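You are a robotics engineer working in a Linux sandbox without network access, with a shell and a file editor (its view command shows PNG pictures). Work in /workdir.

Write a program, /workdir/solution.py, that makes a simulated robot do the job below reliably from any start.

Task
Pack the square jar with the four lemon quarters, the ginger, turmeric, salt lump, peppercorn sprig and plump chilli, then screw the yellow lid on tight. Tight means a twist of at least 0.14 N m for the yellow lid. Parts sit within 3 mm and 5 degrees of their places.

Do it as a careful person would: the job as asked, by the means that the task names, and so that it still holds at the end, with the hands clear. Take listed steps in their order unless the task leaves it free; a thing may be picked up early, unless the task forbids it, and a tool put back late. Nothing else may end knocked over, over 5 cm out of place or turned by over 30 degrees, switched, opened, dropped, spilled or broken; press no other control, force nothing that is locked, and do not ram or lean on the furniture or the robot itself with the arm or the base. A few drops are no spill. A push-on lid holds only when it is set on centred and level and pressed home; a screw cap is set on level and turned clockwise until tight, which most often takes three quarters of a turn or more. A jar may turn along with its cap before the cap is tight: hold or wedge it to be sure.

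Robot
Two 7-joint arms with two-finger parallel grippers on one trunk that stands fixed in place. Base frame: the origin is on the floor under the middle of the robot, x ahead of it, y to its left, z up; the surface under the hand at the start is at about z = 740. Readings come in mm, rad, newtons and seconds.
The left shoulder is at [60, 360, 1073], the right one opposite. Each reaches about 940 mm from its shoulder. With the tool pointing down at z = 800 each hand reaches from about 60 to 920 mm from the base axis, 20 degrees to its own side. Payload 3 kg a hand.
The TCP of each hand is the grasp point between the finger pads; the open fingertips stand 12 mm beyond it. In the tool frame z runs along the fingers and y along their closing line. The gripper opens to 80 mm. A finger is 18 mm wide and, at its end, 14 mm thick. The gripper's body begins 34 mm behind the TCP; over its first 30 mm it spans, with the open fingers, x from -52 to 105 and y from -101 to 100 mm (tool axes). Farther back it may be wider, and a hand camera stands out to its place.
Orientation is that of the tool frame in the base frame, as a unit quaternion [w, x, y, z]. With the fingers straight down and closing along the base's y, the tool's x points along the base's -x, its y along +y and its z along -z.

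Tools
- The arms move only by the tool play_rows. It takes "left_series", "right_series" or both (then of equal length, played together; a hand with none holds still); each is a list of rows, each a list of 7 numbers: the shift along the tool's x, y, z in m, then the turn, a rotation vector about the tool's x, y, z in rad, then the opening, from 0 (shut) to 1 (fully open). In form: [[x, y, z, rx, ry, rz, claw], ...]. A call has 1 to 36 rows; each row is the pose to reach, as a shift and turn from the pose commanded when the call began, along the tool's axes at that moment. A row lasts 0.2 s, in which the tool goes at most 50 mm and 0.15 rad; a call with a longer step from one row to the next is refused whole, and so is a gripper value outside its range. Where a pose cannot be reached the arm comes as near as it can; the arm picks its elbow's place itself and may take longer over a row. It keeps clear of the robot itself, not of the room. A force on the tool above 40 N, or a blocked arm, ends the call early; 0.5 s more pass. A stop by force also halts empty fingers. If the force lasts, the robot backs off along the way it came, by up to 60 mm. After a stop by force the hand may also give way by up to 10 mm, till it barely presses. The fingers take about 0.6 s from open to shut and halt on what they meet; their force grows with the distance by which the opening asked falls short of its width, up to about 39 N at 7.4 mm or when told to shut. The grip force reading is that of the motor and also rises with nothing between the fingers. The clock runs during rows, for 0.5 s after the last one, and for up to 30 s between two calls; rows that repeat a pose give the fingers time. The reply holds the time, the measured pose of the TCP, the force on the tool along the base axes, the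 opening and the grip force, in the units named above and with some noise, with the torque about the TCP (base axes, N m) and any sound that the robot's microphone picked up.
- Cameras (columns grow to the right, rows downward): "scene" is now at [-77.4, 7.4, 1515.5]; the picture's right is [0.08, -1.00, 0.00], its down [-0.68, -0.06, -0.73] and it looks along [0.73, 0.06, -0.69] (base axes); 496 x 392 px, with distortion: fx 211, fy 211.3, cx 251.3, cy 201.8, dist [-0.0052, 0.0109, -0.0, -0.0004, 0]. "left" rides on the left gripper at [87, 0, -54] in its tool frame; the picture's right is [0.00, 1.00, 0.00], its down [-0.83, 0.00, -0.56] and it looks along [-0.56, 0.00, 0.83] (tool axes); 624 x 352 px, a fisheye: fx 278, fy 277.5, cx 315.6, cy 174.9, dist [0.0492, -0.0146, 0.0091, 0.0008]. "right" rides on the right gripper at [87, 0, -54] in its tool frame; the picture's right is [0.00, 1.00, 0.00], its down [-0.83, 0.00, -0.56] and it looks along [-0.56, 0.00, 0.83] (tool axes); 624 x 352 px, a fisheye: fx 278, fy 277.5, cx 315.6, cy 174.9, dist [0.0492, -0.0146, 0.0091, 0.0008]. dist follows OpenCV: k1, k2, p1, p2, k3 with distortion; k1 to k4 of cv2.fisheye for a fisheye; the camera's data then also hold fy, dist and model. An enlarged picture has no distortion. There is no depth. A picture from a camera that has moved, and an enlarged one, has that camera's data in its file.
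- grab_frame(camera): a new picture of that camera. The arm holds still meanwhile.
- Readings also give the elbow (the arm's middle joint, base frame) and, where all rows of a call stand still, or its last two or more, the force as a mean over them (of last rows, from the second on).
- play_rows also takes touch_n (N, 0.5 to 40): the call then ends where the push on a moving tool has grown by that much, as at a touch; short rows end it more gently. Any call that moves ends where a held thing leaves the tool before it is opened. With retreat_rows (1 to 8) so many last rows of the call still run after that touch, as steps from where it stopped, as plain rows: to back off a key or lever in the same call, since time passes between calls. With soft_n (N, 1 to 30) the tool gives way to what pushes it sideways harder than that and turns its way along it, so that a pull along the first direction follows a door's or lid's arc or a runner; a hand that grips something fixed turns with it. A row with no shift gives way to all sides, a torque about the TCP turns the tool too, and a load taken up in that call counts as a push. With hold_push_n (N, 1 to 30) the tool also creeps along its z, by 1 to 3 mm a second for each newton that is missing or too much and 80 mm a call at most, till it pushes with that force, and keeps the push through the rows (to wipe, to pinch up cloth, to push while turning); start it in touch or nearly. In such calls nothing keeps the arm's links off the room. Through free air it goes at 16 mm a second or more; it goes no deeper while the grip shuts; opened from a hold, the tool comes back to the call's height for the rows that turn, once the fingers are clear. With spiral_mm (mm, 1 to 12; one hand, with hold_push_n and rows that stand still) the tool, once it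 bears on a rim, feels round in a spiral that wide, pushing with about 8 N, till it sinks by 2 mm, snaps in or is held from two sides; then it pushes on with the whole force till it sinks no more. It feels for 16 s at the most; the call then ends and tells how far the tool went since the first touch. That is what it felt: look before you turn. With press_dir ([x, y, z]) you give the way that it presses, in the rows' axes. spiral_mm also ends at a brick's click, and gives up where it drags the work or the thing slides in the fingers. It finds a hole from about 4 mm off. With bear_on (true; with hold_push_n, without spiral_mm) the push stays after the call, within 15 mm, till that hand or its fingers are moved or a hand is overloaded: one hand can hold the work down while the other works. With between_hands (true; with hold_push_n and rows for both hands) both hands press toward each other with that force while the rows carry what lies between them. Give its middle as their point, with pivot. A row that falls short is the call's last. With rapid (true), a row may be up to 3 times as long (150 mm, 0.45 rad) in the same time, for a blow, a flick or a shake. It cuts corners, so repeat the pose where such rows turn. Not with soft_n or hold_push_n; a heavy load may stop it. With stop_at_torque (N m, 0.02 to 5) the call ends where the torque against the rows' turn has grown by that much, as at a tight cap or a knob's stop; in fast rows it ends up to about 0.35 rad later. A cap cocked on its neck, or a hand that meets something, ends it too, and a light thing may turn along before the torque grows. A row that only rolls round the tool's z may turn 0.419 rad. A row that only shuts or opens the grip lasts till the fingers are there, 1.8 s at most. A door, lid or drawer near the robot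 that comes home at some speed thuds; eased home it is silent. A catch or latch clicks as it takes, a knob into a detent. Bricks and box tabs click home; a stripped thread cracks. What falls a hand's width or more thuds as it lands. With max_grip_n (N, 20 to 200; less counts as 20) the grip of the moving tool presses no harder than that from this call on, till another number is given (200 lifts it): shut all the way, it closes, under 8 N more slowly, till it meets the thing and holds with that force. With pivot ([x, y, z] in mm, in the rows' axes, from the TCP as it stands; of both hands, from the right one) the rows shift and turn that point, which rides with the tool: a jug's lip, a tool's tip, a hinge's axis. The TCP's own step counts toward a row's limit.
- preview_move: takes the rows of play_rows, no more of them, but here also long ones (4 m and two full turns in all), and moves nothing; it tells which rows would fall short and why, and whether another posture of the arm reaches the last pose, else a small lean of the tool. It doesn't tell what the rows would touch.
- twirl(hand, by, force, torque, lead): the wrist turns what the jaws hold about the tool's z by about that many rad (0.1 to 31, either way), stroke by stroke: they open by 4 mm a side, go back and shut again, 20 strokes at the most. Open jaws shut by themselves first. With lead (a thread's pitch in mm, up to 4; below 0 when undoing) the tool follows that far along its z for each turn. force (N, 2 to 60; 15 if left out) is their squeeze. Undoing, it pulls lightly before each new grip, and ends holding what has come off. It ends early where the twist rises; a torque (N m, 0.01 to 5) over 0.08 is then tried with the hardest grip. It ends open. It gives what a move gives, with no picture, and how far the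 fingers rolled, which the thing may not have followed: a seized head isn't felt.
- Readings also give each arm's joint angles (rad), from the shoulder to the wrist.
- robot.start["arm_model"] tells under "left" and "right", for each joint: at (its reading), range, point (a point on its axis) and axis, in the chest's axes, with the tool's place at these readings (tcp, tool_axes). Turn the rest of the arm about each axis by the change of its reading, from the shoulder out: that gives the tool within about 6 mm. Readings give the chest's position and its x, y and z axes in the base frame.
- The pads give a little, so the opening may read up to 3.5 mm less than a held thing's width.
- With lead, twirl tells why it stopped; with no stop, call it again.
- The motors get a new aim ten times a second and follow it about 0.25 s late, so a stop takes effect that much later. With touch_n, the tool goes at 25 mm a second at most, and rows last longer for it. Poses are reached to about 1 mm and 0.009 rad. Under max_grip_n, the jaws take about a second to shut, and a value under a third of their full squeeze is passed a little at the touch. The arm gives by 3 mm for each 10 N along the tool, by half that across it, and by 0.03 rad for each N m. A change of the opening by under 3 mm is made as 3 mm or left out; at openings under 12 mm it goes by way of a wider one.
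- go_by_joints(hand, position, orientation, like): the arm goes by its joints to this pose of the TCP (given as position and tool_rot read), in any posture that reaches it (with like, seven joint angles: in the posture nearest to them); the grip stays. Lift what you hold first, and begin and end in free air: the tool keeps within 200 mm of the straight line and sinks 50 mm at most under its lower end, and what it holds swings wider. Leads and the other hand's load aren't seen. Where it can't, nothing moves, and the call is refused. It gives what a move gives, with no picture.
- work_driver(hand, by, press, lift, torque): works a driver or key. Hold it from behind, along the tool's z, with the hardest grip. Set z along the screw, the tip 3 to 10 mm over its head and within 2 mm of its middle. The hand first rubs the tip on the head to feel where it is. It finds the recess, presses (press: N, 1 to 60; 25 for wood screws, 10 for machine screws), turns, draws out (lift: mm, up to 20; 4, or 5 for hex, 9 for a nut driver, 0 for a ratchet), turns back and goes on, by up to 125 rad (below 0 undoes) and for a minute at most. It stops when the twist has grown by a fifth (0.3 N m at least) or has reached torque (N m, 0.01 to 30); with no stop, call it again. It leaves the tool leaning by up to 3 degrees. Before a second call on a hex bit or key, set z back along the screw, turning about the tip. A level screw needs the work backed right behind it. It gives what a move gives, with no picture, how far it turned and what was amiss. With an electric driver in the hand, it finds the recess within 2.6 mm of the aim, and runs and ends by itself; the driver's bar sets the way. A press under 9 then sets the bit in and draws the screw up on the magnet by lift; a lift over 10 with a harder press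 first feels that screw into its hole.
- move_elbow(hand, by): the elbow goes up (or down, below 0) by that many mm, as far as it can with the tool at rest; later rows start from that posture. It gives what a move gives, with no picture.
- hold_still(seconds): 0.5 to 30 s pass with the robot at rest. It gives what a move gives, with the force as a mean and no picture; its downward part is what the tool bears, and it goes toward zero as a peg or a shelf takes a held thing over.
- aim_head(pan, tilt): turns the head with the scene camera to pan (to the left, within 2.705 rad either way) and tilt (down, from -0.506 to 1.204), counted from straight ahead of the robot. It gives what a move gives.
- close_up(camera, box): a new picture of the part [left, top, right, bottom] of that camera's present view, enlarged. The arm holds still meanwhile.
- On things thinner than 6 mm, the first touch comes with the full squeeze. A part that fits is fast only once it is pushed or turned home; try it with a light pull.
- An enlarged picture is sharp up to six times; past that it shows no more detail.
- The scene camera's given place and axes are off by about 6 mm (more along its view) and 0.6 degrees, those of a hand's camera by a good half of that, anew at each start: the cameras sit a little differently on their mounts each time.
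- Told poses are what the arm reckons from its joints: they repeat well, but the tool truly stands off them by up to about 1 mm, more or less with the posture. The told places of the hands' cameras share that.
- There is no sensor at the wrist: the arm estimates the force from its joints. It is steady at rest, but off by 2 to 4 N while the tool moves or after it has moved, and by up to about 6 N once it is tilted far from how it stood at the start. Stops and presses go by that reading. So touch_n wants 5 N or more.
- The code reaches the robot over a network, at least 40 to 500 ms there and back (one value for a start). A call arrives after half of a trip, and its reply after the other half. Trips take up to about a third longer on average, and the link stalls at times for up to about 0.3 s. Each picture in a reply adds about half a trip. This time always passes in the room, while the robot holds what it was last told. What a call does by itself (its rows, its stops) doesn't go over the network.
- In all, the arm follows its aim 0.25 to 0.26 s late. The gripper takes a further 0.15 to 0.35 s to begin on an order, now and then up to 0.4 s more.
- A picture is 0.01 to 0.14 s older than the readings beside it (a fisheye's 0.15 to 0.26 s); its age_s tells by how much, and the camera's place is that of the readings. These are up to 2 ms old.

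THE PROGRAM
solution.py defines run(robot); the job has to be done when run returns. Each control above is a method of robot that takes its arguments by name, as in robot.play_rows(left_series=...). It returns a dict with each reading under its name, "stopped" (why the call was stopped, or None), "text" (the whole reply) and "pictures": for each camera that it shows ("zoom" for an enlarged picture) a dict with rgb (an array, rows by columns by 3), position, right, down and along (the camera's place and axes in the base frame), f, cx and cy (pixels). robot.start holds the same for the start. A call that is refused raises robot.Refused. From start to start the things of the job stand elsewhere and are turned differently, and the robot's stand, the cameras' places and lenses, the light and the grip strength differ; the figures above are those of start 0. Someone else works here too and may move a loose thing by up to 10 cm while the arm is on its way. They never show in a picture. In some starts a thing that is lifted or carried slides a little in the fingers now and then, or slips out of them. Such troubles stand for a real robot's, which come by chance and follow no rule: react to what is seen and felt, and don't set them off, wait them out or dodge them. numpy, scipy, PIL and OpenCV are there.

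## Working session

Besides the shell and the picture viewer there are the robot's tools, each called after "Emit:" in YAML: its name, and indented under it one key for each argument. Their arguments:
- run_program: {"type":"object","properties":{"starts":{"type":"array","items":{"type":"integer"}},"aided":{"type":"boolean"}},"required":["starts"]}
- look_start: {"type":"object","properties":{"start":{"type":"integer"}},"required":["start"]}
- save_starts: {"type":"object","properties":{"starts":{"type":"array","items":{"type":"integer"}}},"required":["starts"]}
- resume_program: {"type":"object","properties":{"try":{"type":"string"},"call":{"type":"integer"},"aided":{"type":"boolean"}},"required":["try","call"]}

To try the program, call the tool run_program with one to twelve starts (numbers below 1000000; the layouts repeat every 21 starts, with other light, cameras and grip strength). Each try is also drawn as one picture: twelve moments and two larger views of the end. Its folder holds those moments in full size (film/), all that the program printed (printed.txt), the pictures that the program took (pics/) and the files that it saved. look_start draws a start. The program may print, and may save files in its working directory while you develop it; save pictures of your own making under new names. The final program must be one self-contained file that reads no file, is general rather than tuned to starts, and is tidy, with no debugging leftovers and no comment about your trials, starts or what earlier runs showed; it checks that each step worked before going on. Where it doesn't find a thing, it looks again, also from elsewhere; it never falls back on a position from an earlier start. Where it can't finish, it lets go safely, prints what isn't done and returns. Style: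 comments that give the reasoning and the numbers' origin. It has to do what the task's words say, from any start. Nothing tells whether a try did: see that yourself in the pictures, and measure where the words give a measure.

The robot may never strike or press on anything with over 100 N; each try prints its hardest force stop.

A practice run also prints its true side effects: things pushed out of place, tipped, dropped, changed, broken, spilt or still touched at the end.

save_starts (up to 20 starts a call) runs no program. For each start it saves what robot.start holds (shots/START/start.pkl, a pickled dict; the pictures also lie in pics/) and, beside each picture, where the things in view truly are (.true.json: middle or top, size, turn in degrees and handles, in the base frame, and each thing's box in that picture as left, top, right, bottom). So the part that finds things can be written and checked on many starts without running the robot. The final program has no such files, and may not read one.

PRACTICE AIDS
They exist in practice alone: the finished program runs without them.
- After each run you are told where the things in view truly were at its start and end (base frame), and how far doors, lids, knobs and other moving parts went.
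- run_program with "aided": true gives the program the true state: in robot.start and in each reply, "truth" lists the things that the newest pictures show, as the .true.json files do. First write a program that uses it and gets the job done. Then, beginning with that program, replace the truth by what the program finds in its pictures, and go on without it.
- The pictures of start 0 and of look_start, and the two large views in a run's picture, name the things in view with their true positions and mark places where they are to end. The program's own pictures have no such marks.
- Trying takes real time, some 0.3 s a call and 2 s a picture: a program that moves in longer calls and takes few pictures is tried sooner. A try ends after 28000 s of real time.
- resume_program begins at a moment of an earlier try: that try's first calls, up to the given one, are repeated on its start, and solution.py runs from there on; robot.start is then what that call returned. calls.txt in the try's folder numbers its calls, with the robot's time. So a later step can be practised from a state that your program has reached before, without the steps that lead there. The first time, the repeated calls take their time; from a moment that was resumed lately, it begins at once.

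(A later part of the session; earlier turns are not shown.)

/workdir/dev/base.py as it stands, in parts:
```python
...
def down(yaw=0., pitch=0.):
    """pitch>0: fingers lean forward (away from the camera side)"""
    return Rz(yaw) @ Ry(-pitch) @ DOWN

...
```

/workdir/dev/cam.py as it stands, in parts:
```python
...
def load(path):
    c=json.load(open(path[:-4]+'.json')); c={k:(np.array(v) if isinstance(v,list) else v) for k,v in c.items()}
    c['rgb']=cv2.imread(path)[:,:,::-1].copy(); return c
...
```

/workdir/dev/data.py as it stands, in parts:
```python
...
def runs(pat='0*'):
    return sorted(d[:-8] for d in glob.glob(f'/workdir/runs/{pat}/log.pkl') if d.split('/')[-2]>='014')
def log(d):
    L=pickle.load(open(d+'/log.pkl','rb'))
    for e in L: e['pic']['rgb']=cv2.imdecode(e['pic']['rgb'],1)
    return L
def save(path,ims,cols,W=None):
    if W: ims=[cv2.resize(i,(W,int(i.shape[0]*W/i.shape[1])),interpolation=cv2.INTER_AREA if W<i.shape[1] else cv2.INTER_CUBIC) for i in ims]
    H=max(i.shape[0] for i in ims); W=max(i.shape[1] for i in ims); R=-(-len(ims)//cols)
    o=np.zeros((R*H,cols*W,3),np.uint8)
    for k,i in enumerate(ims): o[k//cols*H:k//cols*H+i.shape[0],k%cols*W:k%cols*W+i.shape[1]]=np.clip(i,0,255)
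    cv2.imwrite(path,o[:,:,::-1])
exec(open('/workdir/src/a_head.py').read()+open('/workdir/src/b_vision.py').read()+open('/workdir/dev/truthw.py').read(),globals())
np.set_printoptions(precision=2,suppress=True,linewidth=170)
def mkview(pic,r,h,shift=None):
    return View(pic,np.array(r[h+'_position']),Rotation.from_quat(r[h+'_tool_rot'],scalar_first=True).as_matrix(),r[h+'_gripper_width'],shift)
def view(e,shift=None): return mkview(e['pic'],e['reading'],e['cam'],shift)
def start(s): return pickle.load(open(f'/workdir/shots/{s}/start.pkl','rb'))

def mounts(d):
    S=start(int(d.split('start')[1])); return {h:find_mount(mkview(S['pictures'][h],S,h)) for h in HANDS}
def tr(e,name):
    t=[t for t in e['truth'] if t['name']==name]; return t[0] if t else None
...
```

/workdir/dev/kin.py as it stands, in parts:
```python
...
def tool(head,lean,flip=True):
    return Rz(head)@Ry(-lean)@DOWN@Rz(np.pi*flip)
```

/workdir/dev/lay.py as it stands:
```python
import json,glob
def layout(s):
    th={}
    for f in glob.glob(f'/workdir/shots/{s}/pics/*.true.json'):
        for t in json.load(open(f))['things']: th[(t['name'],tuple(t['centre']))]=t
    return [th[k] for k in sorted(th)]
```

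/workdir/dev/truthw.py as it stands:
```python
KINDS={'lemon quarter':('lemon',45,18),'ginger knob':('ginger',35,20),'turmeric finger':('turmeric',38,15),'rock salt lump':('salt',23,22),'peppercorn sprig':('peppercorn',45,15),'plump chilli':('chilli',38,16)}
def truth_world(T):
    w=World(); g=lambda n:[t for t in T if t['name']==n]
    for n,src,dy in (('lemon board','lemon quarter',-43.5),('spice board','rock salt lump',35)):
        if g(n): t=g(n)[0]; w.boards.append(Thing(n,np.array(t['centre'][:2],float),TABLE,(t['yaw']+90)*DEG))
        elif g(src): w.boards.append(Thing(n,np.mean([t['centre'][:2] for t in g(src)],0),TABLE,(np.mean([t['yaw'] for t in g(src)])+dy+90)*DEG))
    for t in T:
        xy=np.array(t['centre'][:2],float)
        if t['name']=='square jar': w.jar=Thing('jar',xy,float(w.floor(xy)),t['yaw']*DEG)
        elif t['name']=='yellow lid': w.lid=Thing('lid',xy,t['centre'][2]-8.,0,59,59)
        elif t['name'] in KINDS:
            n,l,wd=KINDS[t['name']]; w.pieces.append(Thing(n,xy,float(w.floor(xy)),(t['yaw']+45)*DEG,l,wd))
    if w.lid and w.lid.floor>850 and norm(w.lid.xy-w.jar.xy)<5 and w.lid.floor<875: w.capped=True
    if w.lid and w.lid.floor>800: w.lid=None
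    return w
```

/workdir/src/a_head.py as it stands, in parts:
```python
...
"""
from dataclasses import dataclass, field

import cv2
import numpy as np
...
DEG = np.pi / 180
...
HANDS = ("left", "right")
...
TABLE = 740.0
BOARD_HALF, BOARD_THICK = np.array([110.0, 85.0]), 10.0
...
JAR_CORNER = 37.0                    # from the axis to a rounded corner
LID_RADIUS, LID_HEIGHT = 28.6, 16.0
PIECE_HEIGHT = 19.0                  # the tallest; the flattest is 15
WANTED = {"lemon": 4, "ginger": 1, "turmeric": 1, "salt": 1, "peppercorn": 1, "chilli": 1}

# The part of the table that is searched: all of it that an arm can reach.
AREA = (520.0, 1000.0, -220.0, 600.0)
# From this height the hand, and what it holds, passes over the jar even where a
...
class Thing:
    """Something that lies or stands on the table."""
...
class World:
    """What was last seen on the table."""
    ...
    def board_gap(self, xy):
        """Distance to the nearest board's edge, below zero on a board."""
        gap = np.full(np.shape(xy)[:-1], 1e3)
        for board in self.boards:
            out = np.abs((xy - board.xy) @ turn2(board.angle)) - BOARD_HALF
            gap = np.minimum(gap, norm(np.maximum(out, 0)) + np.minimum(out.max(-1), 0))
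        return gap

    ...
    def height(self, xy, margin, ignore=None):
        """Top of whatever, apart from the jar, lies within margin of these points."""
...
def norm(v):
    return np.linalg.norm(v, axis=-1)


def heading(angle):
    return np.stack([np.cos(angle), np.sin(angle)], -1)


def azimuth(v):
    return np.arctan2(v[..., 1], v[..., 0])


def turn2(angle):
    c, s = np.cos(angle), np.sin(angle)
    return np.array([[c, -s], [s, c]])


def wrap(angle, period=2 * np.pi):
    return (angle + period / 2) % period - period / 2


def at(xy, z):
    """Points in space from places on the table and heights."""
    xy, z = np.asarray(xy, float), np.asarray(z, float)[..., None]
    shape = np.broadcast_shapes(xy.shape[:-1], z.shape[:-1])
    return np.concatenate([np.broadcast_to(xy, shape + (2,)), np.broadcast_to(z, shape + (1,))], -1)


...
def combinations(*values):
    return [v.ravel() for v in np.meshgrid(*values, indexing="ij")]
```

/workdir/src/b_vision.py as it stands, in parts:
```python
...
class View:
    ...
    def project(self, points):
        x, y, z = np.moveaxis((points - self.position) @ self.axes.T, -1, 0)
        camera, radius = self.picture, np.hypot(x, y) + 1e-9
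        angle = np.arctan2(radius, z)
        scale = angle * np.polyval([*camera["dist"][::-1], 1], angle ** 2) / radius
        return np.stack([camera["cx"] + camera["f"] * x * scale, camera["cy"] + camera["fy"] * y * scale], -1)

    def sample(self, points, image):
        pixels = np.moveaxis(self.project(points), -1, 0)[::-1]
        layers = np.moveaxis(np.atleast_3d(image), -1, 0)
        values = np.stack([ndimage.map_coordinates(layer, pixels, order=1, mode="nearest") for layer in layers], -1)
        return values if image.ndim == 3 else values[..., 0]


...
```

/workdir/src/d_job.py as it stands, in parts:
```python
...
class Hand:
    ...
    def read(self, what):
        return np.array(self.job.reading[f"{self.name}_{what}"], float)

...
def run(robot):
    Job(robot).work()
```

View /tmp/m.png

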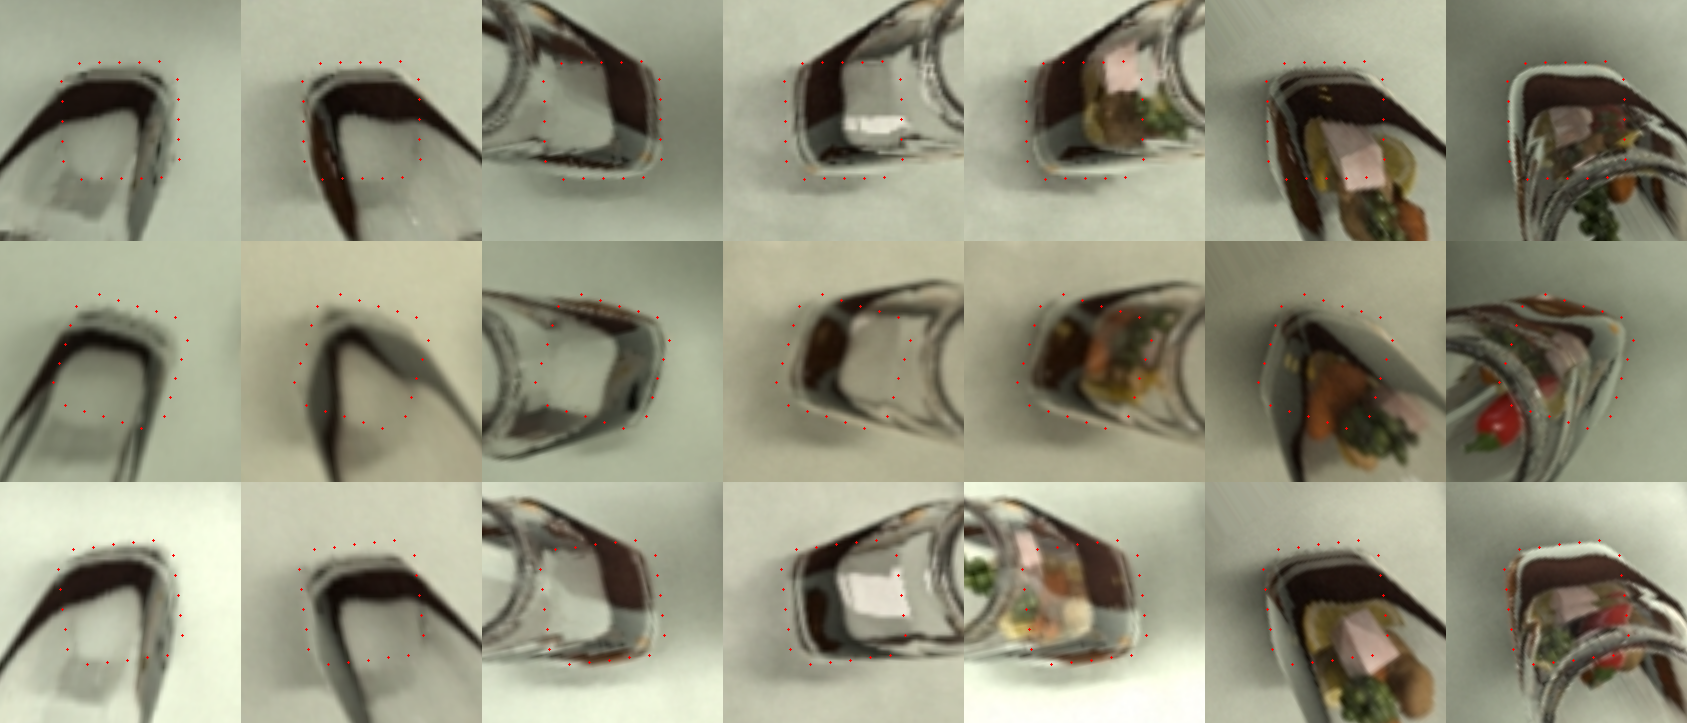

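```bash
cd /workdir && cat > dev/col.py <<'E'
import sys; sys.path.insert(0,'/workdir/dev')
from data import *
import matplotlib; matplotlib.use('Agg'); import matplotlib.pyplot as plt
E
python3 dev/col.py 2>&1 | tail -1; cat > dev/col.py <<'E'
import sys; sys.path.insert(0,'/workdir/dev')
from data import *
COL=dict(lemon=(255,255,0),ginger=(200,160,110),turmeric=(255,120,0),salt=(255,170,220),peppercorn=(0,200,0),chilli=(255,0,0),lid=(0,200,255),table=(150,255,200),wood=(130,70,255),white=(255,255,255))
D={k:[] for k in COL}
rng=np.random.default_rng(0)
for d in runs():
    L=log(d); M=mounts(d)
    for e in L[:40]:
        if e['kind']=='zoom' or e['station']=='wait' or e['tags'][1] not in('run','fetch'): continue
        v=view(e,M[e['cam']]); T=[t for x in e['all'].values() for t in x]; w=truth_world(T); vis=truth_world(e['truth']+[e['all']['square jar'][0]])
        def get(P):
            uv=v.project(P); ok=(uv[:,0]>60)&(uv[:,0]<560)&(uv[:,1]>3)&(uv[:,1]<225)
            ray=P[:,None,:2]+(v.position[:2]-P[:,:2])[:,None]*(np.linspace(0,130,8)/(v.position[2]-750))[:,None]
            ok&=norm(ray-w.jar.xy).min(1)>45
            return v.sample(P[ok],v.logs)
        xy=rng.uniform([570,-170],[950,500],(1500,2)); tb=get(at(xy[w.height(xy,15)==740],740))
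        if len(tb)<20: continue
        un=tb[tb.max(1)<np.log(260)]
        wb=np.median(un if len(un)>20 else tb,0); wb=wb-wb[1]+np.median(tb[:,1])
        D['table'].append(tb[:100]-wb)
        for b in w.boards:
            xy=b.xy+rng.uniform(-1,1,(100,2))*(BOARD_HALF-8)@turn2(b.angle).T
            D['wood' if 'spice' in b.name else 'white'].append(get(at(xy[w.height(xy,12)==750],750))-wb)
        for p in vis.pieces+([vis.lid] if vis.lid else []):
            if norm(p.xy-w.jar.xy)<40: continue
            xy=p.xy+rng.uniform(-1,1,(25,2))*[p.length/4,p.width/7]@turn2(p.angle).T
            D[p.name].append(get(at(xy,756 if p.name=='lid' else 760))-wb)
D={k:np.vstack(v) for k,v in D.items()}; pickle.dump(D,open('/tmp/col.pkl','wb'))
im=np.zeros((3,800,800,3),np.uint8)
for k in ['table','white','wood','lid','lemon','ginger','turmeric','salt','peppercorn','chilli']:
    x=D[k]; a,b,g=x[:,0]-x[:,1],x[:,1]-x[:,2],x.max(1)
    print(k,len(x),'R-G',np.percentile(a,[5,50,95]),'G-B',np.percentile(b,[5,50,95]),'max',np.percentile(g,[5,50,95]))
    for aa,bb,gg in list(zip(a,b,g))[::max(1,len(x)//1500)]:
        cv2.circle(im[0],(int(200+aa*300),int(700-bb*350)),1,COL[k],-1)
        cv2.circle(im[1],(int(200+aa*300),int(150-gg*280)),1,COL[k],-1)
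save('/tmp/m.png',list(im[:2]),2)
E
python3 dev/col.py
```

```text
ModuleNotFoundError: No module named 'matplotlib'
table 13485 R-G [-0.01  0.    0.02] G-B [-0.04 -0.    0.02] max [-0.2   0.01  0.17]
white 5054 R-G [-0.    0.06  0.08] G-B [-0.06  0.01  0.04] max [-0.14  0.19  0.33]
wood 3539 R-G [0.25 0.32 0.38] G-B [0.06 0.15 0.22] max [-1.05 -0.69 -0.5 ]
lid 1362 R-G [0.19 0.36 0.4 ] G-B [0.45 0.98 1.36] max [-0.14  0.13  0.27]
lemon 5842 R-G [0.09 0.17 0.22] G-B [0.36 0.84 1.64] max [-0.42  0.01  0.26]
ginger 1047 R-G [0.21 0.23 0.26] G-B [0.26 0.3  0.34] max [-0.65 -0.27 -0.06]
turmeric 1195 R-G [0.46 0.53 0.55] G-B [0.45 0.65 0.75] max [-1.05 -0.47 -0.16]
salt 1437 R-G [0.08 0.15 0.19] G-B [-0.04 -0.02  0.02] max [-0.28  0.08  0.21]
peppercorn 1375 R-G [-0.12 -0.07  0.08] G-B [0.29 0.49 0.73] max [-1.32 -0.98 -0.63]
chilli 1373 R-G [0.72 1.26 1.48] G-B [-0.03  0.11  0.22] max [-0.63 -0.17  0.01]
```

View /tmp/m.png

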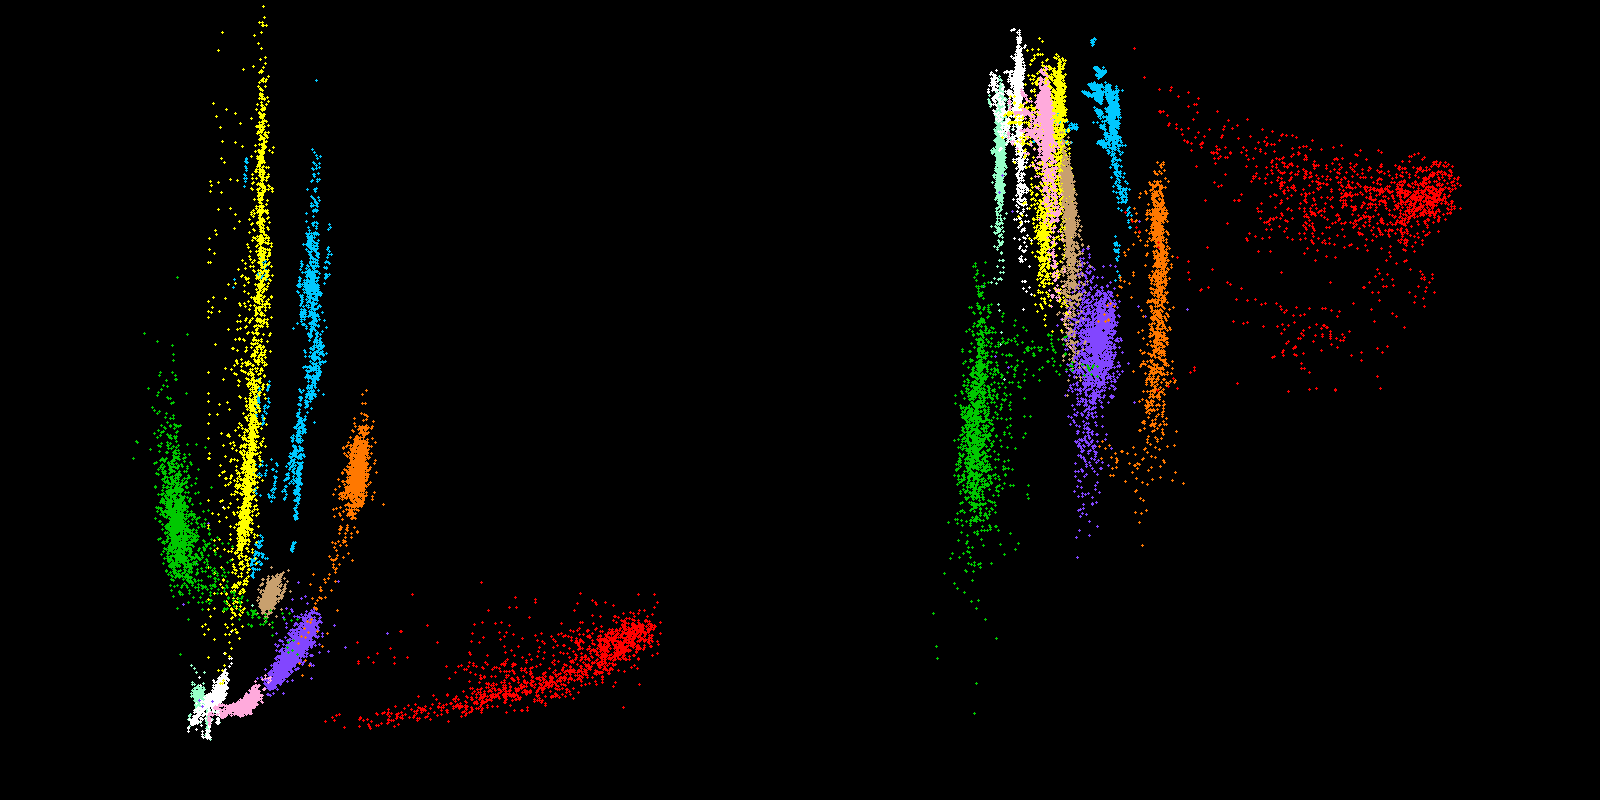

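```bash
cd /workdir && cat > src/b_vision.py <<'E'


# ---------------------------------------------------------------- seeing

# Each surface's colour is a streak from pale to deep in (log red/green, log green/blue),
# taken relative to the table's, as measured on pictures in many lights.
COLOURS = {
    "pale": ((-0.02, 0.0), (0.06, 0.02)),            # table and white board
    "wood": ((0.26, 0.06), (0.38, 0.23)),            # the floor too
    "lemon": ((0.11, 0.27), (0.22, 1.6)),
    "ginger": ((0.21, 0.26), (0.26, 0.35)),
    "turmeric": ((0.46, 0.45), (0.55, 0.75)),
    "salt": ((0.12, -0.03), (0.19, -0.01)),
    "peppercorn": ((-0.02, 0.27), (-0.12, 0.75)),
    "chilli": ((0.65, -0.03), (1.5, 0.22)),
    "lid": ((0.31, 0.6), (0.40, 1.4)),
}


class View:
    """A picture from a hand's camera, to be read at points in space."""

    def __init__(self, picture, tcp, tool, opening, loaded=False, mount=None, tilt=(0, 0, 0)):
        self.picture, self.tcp, self.tool, self.opening, self.loaded = picture, tcp, tool, opening, loaded
        tilt = Rotation.from_rotvec(tool @ tilt)
        self.axes = tilt.apply([picture[key] for key in ("right", "down", "along")])
        self.position = picture["position"] if mount is None else tcp + tilt.apply(tool @ mount)
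        # In logarithms a shadow shifts all three colours alike; 12 keeps the grain down.
        self.logs = np.log(picture["rgb"].astype(np.float32) + 12)
        self.grey = self.logs.mean(-1)

    def project(self, points):
        x, y, z = np.moveaxis((points - self.position) @ self.axes.T, -1, 0)
        camera, radius = self.picture, np.hypot(x, y) + 1e-9
        angle = np.arctan2(radius, z)
        scale = angle * np.polyval([*camera["dist"][::-1], 1], angle ** 2) / radius
        return np.stack([camera["cx"] + camera["f"] * x * scale, camera["cy"] + camera["fy"] * y * scale], -1)

    def sample(self, points, image):
        pixels = np.moveaxis(self.project(points), -1, 0)[::-1]
        layers = np.moveaxis(np.atleast_3d(image), -1, 0)
        values = np.stack([ndimage.map_coordinates(layer, pixels, order=1, mode="nearest") for layer in layers], -1)
        return values if image.ndim == 3 else values[..., 0]

    def shows(self, points):
        """Whether the points are in the lens's circle and not behind the fingers or their load."""
        pixels, size = self.project(points), np.array(self.grey.shape[::-1])
        inside = ((pixels > 0) & (pixels < size - 1)).all(-1) & (norm(pixels - size / 2) < 0.49 * size[0])
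        eye, ray = (self.position - self.tcp) @ self.tool, (points - self.position) @ self.tool
        ray /= np.maximum(-ray[..., :1], 1e-3)
        if self.loaded:
            return inside & (eye[2] + (eye[0] - 32) * ray[..., 2] > 18)
        between = np.abs(eye[1] + (eye[0] + 9) * ray[..., 1]) < self.opening / 2 - 1
        return inside & (between | (eye[2] + (eye[0] - 9) * ray[..., 2] > 12))

    def behind(self, points, xy, radius, top):
        """Whether the points are in or behind an upright cylinder."""
        ray = (self.position - points)[..., :2] * ((top - points[..., 2]) / (self.position[2] - points[..., 2]))[..., None]
        offset = xy - points[..., :2]
        along = np.clip((offset * ray).sum(-1) / ((ray ** 2).sum(-1) + 1e-9), 0, 1)
        return norm(offset - along[..., None] * ray) < radius

    @cached_property
    def tints(self):
        """The two colour ratios and the brightness, against the table's. The table is
        the greener half of what is bright but not overexposed."""
        tints = np.dstack([-np.diff(self.logs), self.logs.max(-1)])
        points = at(grid(AREA, 8), TABLE)
        seen = self.sample(points[self.shows(points)], tints)
        seen = seen[seen[:, 2] < max(np.log(260), np.percentile(seen[:, 2], 30))]
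        seen = seen[(seen[:, 2] > np.percentile(seen[:, 2], 90) - 0.5)]
        return tints - np.median(seen[seen[:, 0] <= np.median(seen[:, 0])], 0)

    @cached_property
    def kinds(self):
        """For each pixel, the number of the nearest of COLOURS."""
        gaps = []
        for pale, deep in np.array(list(COLOURS.values())):
            offset, streak = self.tints[..., :2] - pale, deep - pale
            gaps.append(norm(offset - np.clip(offset @ streak / (streak @ streak), 0, 1)[..., None] * streak))
        return np.argmin(gaps, 0)

    def mask(self, *names):
        return np.isin(self.kinds, [list(COLOURS).index(name) for name in names]).astype(np.float32)


def grid(box, step):
    return np.stack(np.meshgrid(np.arange(*box[:2], step), np.arange(*box[2:], step), indexing="ij"), -1)


def around(xy, half):
    return xy[0] - half, xy[0] + half, xy[1] - half, xy[1] + half


def polish(score, start, size):
    """The maximum of a score near the start, and its value."""
    simplex = start + np.vstack([np.zeros(len(start)), np.diag(np.broadcast_to(size, len(start)))])
    found = optimize.minimize(lambda x: -score(x), start, method="Nelder-Mead",
                              options={"initial_simplex": simplex, "xatol": 0.02, "fatol": 1.0})
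    return found.x, -found.fun


# The line along which a black pad meets its grey finger, from the pad's face (tool frame).
PAD = np.array([[8.7, 9.0, 9.5], [8.7, 9.0, -5.0], [-9.3, 9.0, -5.0]])


def find_mount(view):
    """Where a camera sits in the tool's frame, from where it sees its own fingers."""
    edge = np.vstack([np.linspace(a, b, 21)[2:-2] for a, b in zip(PAD, PAD[1:])]) + [0, view.opening / 2, 0]
    edge = np.vstack([edge, edge * [1, -1, 1]])
    outward = np.sign(edge) * [0, 1, 0]

    def contrast(shifts, reach):
        finger, pad = (view.sample(view.tcp + (edge - shifts[..., None, :] + side * outward) @ view.tool.T, view.grey)
                       for side in (reach, -reach))
        return np.minimum(finger - pad, 1.2).mean(-1)

    shifts = np.stack(combinations(*[np.arange(-14, 14.1)] * 3), -1)
    shift, _ = polish(lambda shift: contrast(shift, 0.4), shifts[contrast(shifts, 0.9).argmax()], 0.4)
    return view.tool.T @ (view.position - view.tcp) + shift


def find_tilt(views, points):
    """How a camera is tilted about the TCP (tool frame), from the places that two views
    from opposite sides give for one point: the right tilt makes them agree."""
    axes = views[0].axes[:2] @ views[0].tool

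    def gap(tilt):
        rays = [Rotation.from_rotvec(view.tool @ (tilt @ axes)).apply(p - view.tcp) for view, p in zip(views, points)]
        a, b = (view.tcp + ray * (p[2] - view.tcp[2]) / ray[2] for view, ray, p in zip(views, rays, points))
        return (a - b)[:2]

    return optimize.least_squares(gap, np.zeros(2)).x @ axes


RING = heading(np.arange(0, 360, 7.5) * DEG)


def fit_lid(view, xy, floor):
    """The lid's middle from its outline (the far half of its top, the near half of
    its foot), and the share of that outline that is there."""
    yellow = view.logs @ [1, 1, -2]

    def contrast(middle, reach):
        far = ((middle + LID_RADIUS * RING - view.position[:2]) * RING).sum(-1) > 0
        inner, outer = (view.sample(at(middle + (LID_RADIUS + side) * RING, floor + LID_HEIGHT * far), yellow)
                        for side in (-reach, reach))
        return np.clip(inner - outer, 0, 3)

    for reach in (4, 1.5):
        xy, _ = polish(lambda middle: contrast(middle, reach).mean(), xy, reach)
    return xy, (contrast(xy, 2.5) > 0.4).mean()


def find_lid(view, box, floor):
    """The lid, if it rests at that height: a yellow disc of the right size."""
    cells = grid(box, 2)
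    points = at(cells, floor + LID_HEIGHT / 2)
    yellow = view.sample(points, view.mask("lid", "lemon")) * view.shows(points)
    radius = norm(grid((-40, 41, -40, 41), 2))
    disc = (radius < 26) / (radius < 26).sum() - (radius > 36) / (radius > 36).sum()
    fit = cv2.filter2D(yellow, -1, disc, borderType=cv2.BORDER_CONSTANT)
    if fit.max() < 0.6:
        return None
    xy, share = fit_lid(view, cells[np.unravel_index(fit.argmax(), fit.shape)], floor)
    return Thing("lid", xy, floor, 0, 2 * LID_RADIUS, 2 * LID_RADIUS) if share > 0.6 else None


def rim_score(view, xy, rim, reach):
    """How well the jar's rim shows round these places. The glass is dark against the
    mouth on the near side, and stands out against what is behind on the far side."""
    xy = xy[..., None, :]
    toward = view.position[:2] - xy
    near = (toward * RING).sum(-1) / norm(toward)
    radius = np.where(near > -0.25, MOUTH_RADIUS, RIM_RADIUS)[..., None]
    inner, outer = (view.sample(at(xy + (radius + side) * RING, rim), view.grey) for side in (-reach, reach))
    step = np.where(near > -0.25, inner - outer, np.abs(inner - outer))
    return np.tanh(step / 0.4).mean(-1) * view.shows(at(xy[..., 0, :], rim))


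def find_rim(views, box, rim):
    """The middle of the jar's rim, and how well it shows."""
    def score(xy, reach):
        return np.mean([rim_score(view, xy, rim, reach) for view in views], 0)

    places = grid(box, 3).reshape(-1, 2)
    best = places[np.argsort(-score(places, 2))[:5]]
    return max((polish(lambda xy: score(xy, 1.2), xy, 1.5) for xy in best), key=lambda found: found[1])


def jar_angle(views, xy, floor):
    """The direction of the jar's sides: the one along which the lines in its foot run."""
    angles = np.arange(0, 360, 2) * DEG
    local = grid((17, 33, -15, 16), 1.0)
    points = at(xy + np.einsum("aij,rsj->arsi", np.array([turn2(a) for a in angles]), local), floor + 3)
    sharp = 0
    for view in views:
        facing = np.cos(angles - azimuth(view.position[:2] - xy))
        sharp += np.maximum(facing - 0.3, 0) * (np.diff(view.sample(points, view.grey).mean(-1)) ** 2).sum(-1)
    return angles[sharp.reshape(4, -1).sum(0).argmax()]


def find_boards(views, known):
    """The dark and the white board, each by the step in shade along its outline."""
    cells = grid(AREA, 2)
    points = at(cells, TABLE + BOARD_THICK)
    weights = np.array([view.shows(points) / norm(view.position - points) ** 2 for view in views]) + 1e-12
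    tints = np.average([view.sample(points, view.tints) for view in views], 0, np.stack([weights] * 3, -1))
    along = np.linspace(-0.85, 0.85, 8)
    edge = np.vstack([np.c_[np.full(8, side), along][:, ::order] for side in (-1, 1) for order in (-1, 1)])
    outward = np.where(np.abs(edge) == 1, edge, 0)
    boards = []
    for name, shade, full in (("dark board", -tints[..., 2], 0.5), ("white board", tints @ [4, 0, 1], 0.2)):
        def contrast(xy, angle, reach):
            inner, outer = ((xy[..., None, :] + (edge * BOARD_HALF + side * outward) @ turn2(angle).T - cells[0, 0]) / 2
                            for side in (-reach, reach))
            inner, outer = (ndimage.map_coordinates(shade, np.moveaxis(p, -1, 0), order=1, mode="nearest") for p in (inner, outer))
            return np.tanh((inner - outer) / full).mean(-1)

        starts = [(b.xy, b.angle) for b in known if b.name == name and contrast(b.xy, b.angle, 5) > 0.5]
        if not starts:
            places = cells[40:-40:4, 40:-40:4].reshape(-1, 2)
            starts = [(places[contrast(places, angle, 7).argmax()], angle) for angle in np.arange(0, 180, 5) * DEG]
        xy, angle = max(starts, key=lambda start: contrast(*start, 7))
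        found, score = polish(lambda x: contrast(x[:2], x[2] * DEG, 3), np.r_[xy, angle / DEG], 3)
        if score > 0.25:
            boards.append(Thing(name, found[:2], TABLE, found[2] * DEG))
    return boards


def find_pieces(view, box, world):
    """The pieces in the box, each with the share of it that may be hidden."""
    cells = grid(box, 1.0)
    points = at(cells, TABLE + 18)
    clear = view.shows(points) & ~view.behind(points, world.jar.xy, JAR_CORNER + 2, world.rim + 4)
    if world.lid:
        clear &= ~view.behind(points, world.lid.xy, LID_RADIUS + 3, TABLE + 19)
    shares = np.array([view.sample(points, view.mask(name)) for name in WANTED])
    # Salt is as bright as the table, and can be overexposed to white on the dark board.
    tints, salt = view.sample(points, view.tints), list(WANTED).index("salt")
    for board in world.boards:
        if board.name == "dark board":
            shares[salt] += view.sample(points, view.mask("pale")) * (World(boards=[board]).board_gap(cells) < -12)
    shares[salt] *= tints[..., 2] > -0.6
    shares[0] += view.sample(points, view.mask("lid"))
    shares = ndimage.gaussian_filter(shares * clear, (0, 2, 2))
    found = []
    for number, name in enumerate(WANTED):
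        labels, count = ndimage.label((shares.sum(0) > 0.5) & (shares.argmax(0) == number))
        for label in range(1, count + 1):
            blob = labels == label
            length, width = SIZES[name]
            if blob.sum() < 0.25 * length * width:
                continue
            # Seen at a slant, a piece seems to lie farther off and to be stretched that way.
            xy = cells[blob].mean(0)
            slant = (xy - view.position[:2]) / (view.position[2] - points[0, 0, 2])
            floor = float(world.floor(xy))
            spread, axes = np.linalg.eigh(np.cov(cells[blob].T) - 12 * np.outer(slant, slant))
            cut = (ndimage.binary_dilation(blob, iterations=3) & ~clear).any()
            piece = Thing(name, xy + slant * (points[0, 0, 2] - floor - 8), floor, azimuth(axes[:, 1]), length, width)
            piece.dbg = blob.sum(), np.sqrt(np.abs(spread)) * 4
            found.append((piece, cut))
    return found
E
python3 - <<'E'
s=open('/workdir/src/a_head.py').read()
s=s.replace("from dataclasses import dataclass, field\n","from dataclasses import dataclass, field\nfrom functools import cached_property\n")
s=s.replace("LID_RADIUS, LID_HEIGHT =","MOUTH_RADIUS, RIM_RADIUS = 21.5, 25.0\nLID_RADIUS, LID_HEIGHT =")
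s=s.replace('''WANTED = {''','''SIZES = {"lemon": (45, 18), "ginger": (35, 20), "turmeric": (38, 15), "salt": (23, 22),
         "peppercorn": (45, 15), "chilli": (38, 16)}
WANTED = {''')
s=s.replace("AREA = (520.0, 1000.0, -220.0, 600.0)","AREA = (520.0, 1040.0, -220.0, 560.0)")
open('/workdir/src/a_head.py','w').write(s)
s=open('/workdir/dev/data.py').read()
a=s.index("def mkview"); b=s.index("def start(")
s=s[:a]+'''def mkview(pic,r,h,cal=(None,(0,0,0)),loaded=False):
    return View(pic,np.array(r[h+'_position']),Rotation.from_quat(r[h+'_tool_rot'],scalar_first=True).as_matrix(),r[h+'_gripper_width'],loaded,*cal)
def view(e,cal=(None,(0,0,0))): return mkview(e['pic'],e['reading'],e['cam'],cal,bool(e['load']) and e['reading'][e['cam']+'_gripper_force']>5)
'''+s[b:]
a=s.index("def mounts"); b=s.index("def tr(")
s=s[:a]+'''def mounts(d,L=None):
    import os
    if os.path.exists(d+'/cal.pkl'): return pickle.load(open(d+'/cal.pkl','rb'))
    L=L or log(d); S=start(int(d.split('start')[1])); out={}
    for h in HANDS:
        m=find_mount(mkview(S['pictures'][h],S,h))
        vs=[view(e,(m,(0,0,0))) for e in L[:8] if e['cam']==h and e['kind']!='zoom']
        lids=[find_lid(v,AREA,TABLE) for v in vs]
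        t=find_tilt(vs,[at(l.xy,748) for l in lids]) if all(lids) else np.zeros(3)
        print(d,h,m,t/DEG,[l and l.xy for l in lids])
        out[h]=(m,t)
    pickle.dump(out,open(d+'/cal.pkl','wb')); return out
'''+s[b:]
open('/workdir/dev/data.py','w').write(s)
E
cat > dev/v1.py <<'E'
import sys,time; sys.path.insert(0,'/workdir/dev')
from data import *
from lay import layout
for d in runs():
    L=log(d); M=mounts(d,L); W=truth_world(layout(int(d.split('start')[1])))
    vs=[view(L[i],M[L[i]['cam']]) for i in(0,4)]
    t=time.time(); xy,sc=find_rim(vs,AREA,868); t1=time.time(); a=jar_angle(vs,xy,740); B=find_boards(vs,[]); t2=time.time()
    print('  rim',xy-W.jar.xy,'%.2f'%sc,'yaw %.0f'%(wrap(a-W.jar.angle,np.pi/2)/DEG),'lid',*[find_lid(v,AREA,740).xy-W.lid.xy for v in vs],'boards',[(b.xy-min(W.boards,key=lambda c:norm(c.xy-b.xy)).xy,round(wrap(b.angle-min(W.boards,key=lambda c:norm(c.xy-b.xy)).angle,np.pi)/DEG)) for b in B],'%.1f %.1f'%(t1-t,t2-t1))
E
python3 dev/v1.py 2>&1 | sed 's/array//g; s/.workdir.runs.//'
```

```text
014_start0 left [ 89.16   2.98 -52.74] [-0.1   0.03 -0.07] [([636.6 , 145.83]), ([636.24, 147.12])]
014_start0 right [ 88.32  -2.26 -55.39] [-0.25  0.24 -0.17] [([637.57, 144.55]), ([634.21, 148.85])]
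  rim [-1.64 -0.57] 0.51 yaw -1 lid [-0.51  0.41] [-1.07  0.22] boards [(([-3.07,  3.04]), 0), (([-2.65,  2.  ]), 0)] 2.2 1.2
014_start1 left [ 87.22   1.16 -56.17] [0. 0. 0.] [([645.1,  51.3]), None]
014_start1 right [ 88.83   4.31 -60.88] [-0.14  0.06 -0.09] [([646.44,  56.24]), ([645.59,  58.05])]
  rim [-9.39  0.87] 0.30 yaw 40 lid [-1.9 -5.7] [-0.99  0.02] boards [(([-2.94, -0.56]), 0), (([-2.45, -1.93]), 1)] 1.7 1.1
015_start11 left [ 87.93  -0.56 -53.13] [ 0.04 -0.11  0.03] [([719.45,  48.48]), ([720.62,  47.84])]
015_start11 right [ 87.37  -1.26 -53.77] [-0.02  0.09 -0.01] [([719.5 ,  48.27]), ([718.49,  48.47])]
  rim [-1.65  0.95] 0.39 yaw 40 lid [1.04 1.06] [-0.08  1.35] boards [(([-1.  ,  3.15]), 0), (([-0.8 ,  3.26]), 0)] 1.7 1.3
015_start16 left [ 85.99   0.14 -57.72] [-0.19 -0.53 -0.13] [([690.42, 106.3 ]), ([696.12, 109.89])]
015_start16 right [ 81.29  -1.16 -50.9 ] [0.05 0.09 0.03] [([694.05, 109.29]), ([693.08, 108.63])]
  rim [-1.41 -0.48] 0.47 yaw 6 lid [ 0.56 -0.6 ] [0.54 0.97] boards [(([-2.49,  1.5 ]), 0), (([-2.17, -0.21]), 0)] 1.5 1.4
015_start2 left [ 83.27  -3.51 -49.1 ] [-0.44  0.05 -0.3 ] [([683.33,  93.8 ]), ([682.89, 100.59])]
015_start2 right [ 89.57   2.1  -52.52] [-0.32  0.23 -0.22] [([682.84,  95.77]), ([680.03, 100.42])]
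  rim [-1.09 -0.64] 0.31 yaw 37 lid [ 1.34 -0.11] [-0.67  0.79] boards [(([-0.82,  2.05]), 1), (([-0.79,  0.84]), 1)] 1.9 1.4
015_start3 left [ 85.62  -1.49 -55.61] [-0.55  0.26 -0.37] [([626.76, 131.5 ]), ([624.06, 138.41])]
015_start3 right [ 79.7    1.19 -47.59] [-0.14 -0.1  -0.09] [([627.19, 135.35]), ([628.  , 137.35])]
  rim [-1.55 -1.29] 0.38 yaw 36 lid [-1.19 -0.16] [0.56 1.23] boards [(([-3.15,  2.58]), -1), (([-0.46, -1.09]), -1)] 1.6 1.0
015_start4 left [ 81.57   1.18 -49.19] [0.19 0.22 0.13] [([659.86, 149.  ]), ([657.37, 146.05])]
015_start4 right [ 87.42   1.27 -48.71] [-0.    0.14 -0.  ] [([660.58, 146.97]), ([659.01, 147.16])]
  rim [-1.85 -0.26] 0.45 yaw -2 lid [-1.48  0.87] [-0.23 -0.03] boards [(([-3.67,  4.05]), -1), (([-2.38,  1.48]), 0)] 1.4 0.8
015_start5 left [ 87.23   0.09 -54.41] [-0.07  0.05 -0.05] [([639.55, 120.08]), ([639.04, 121.  ])]
015_start5 right [ 92.33  -1.06 -55.42] [-0.08  0.29 -0.06] [([640.26, 119.97]), ([636.83, 121.49])]
  rim [-2.85 -0.83] 0.46 yaw 1 lid [-0.62  0.54] [-1.4  0.5] boards [(([-2.48,  2.41]), 0), (([-2.26,  1.4 ]), 0)] 1.5 0.8
015_start7 left [ 86.97   1.83 -52.31] [ 0.15 -0.28  0.1 ] [([658.35, 121.  ]), ([661.37, 119.3 ])]
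015_start7 right [ 87.79  -1.39 -51.98] [-0.06  0.27 -0.04] [([662.4 , 120.66]), ([659.29, 121.82])]
  rim [-1.57 -0.66] 0.42 yaw -13 lid [-0.22 -0.06] [0.81 1.05] boards [(([-2.12,  1.86]), 0), (([-1.71,  0.86]), 0)] 1.8 1.4
015_start8 left [ 85.02   0.18 -48.  ] [-0.07  0.08 -0.05] [([705.87, 122.29]), ([705.01, 123.19])]
015_start8 right [ 87.35   4.66 -59.05] [-0.06 -0.31 -0.04] [([705.54, 123.46]), ([708.84, 124.47])]
  rim [-2.07 -0.29] 0.39 yaw -34 lid [-1.53 -0.23] [0.29 1.04] boards [(([-3.39,  2.33]), -1), (([-3.12,  1.75]), 0)] 1.8 1.5
```

```bash
cd /workdir; ls; ls src dev runs | head -100; wc -l src/*.py dev/*.py
```

```text
dev
pics
runs
shots
solution.py
src
start0
tab.py
tab2.py
dev:
aid.py
ba.py
base.py
cam.py
col.py
data.py
e1.py
ex.py
kin.py
lay.py
model.py
mont.py
t.py
t2.py
t3.py
truthw.py
v1.py

runs:
002_start1
004_start0
005_start0
006_start0
007_start0
008_start0
009_start0
010_start0
011_start0
012_start0
013_start0
014_start0
014_start1
015_start11
015_start16
015_start2
015_start3
015_start4
015_start5
015_start7
015_start8

src:
a_head.py
b_vision.py
c_plan.py
d_job.py
  136 src/a_head.py
  264 src/b_vision.py
  276 src/c_plan.py
  358 src/d_job.py
   76 dev/aid.py
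   42 dev/ba.py
   48 dev/base.py
   26 dev/cam.py
   36 dev/col.py
   37 dev/data.py
   21 dev/e1.py
   12 dev/ex.py
   24 dev/kin.py
    6 dev/lay.py
    1 dev/model.py
   13 dev/mont.py
   20 dev/t.py
   20 dev/t2.py
   26 dev/t3.py
   15 dev/truthw.py
    8 dev/v1.py
 1465 total
```

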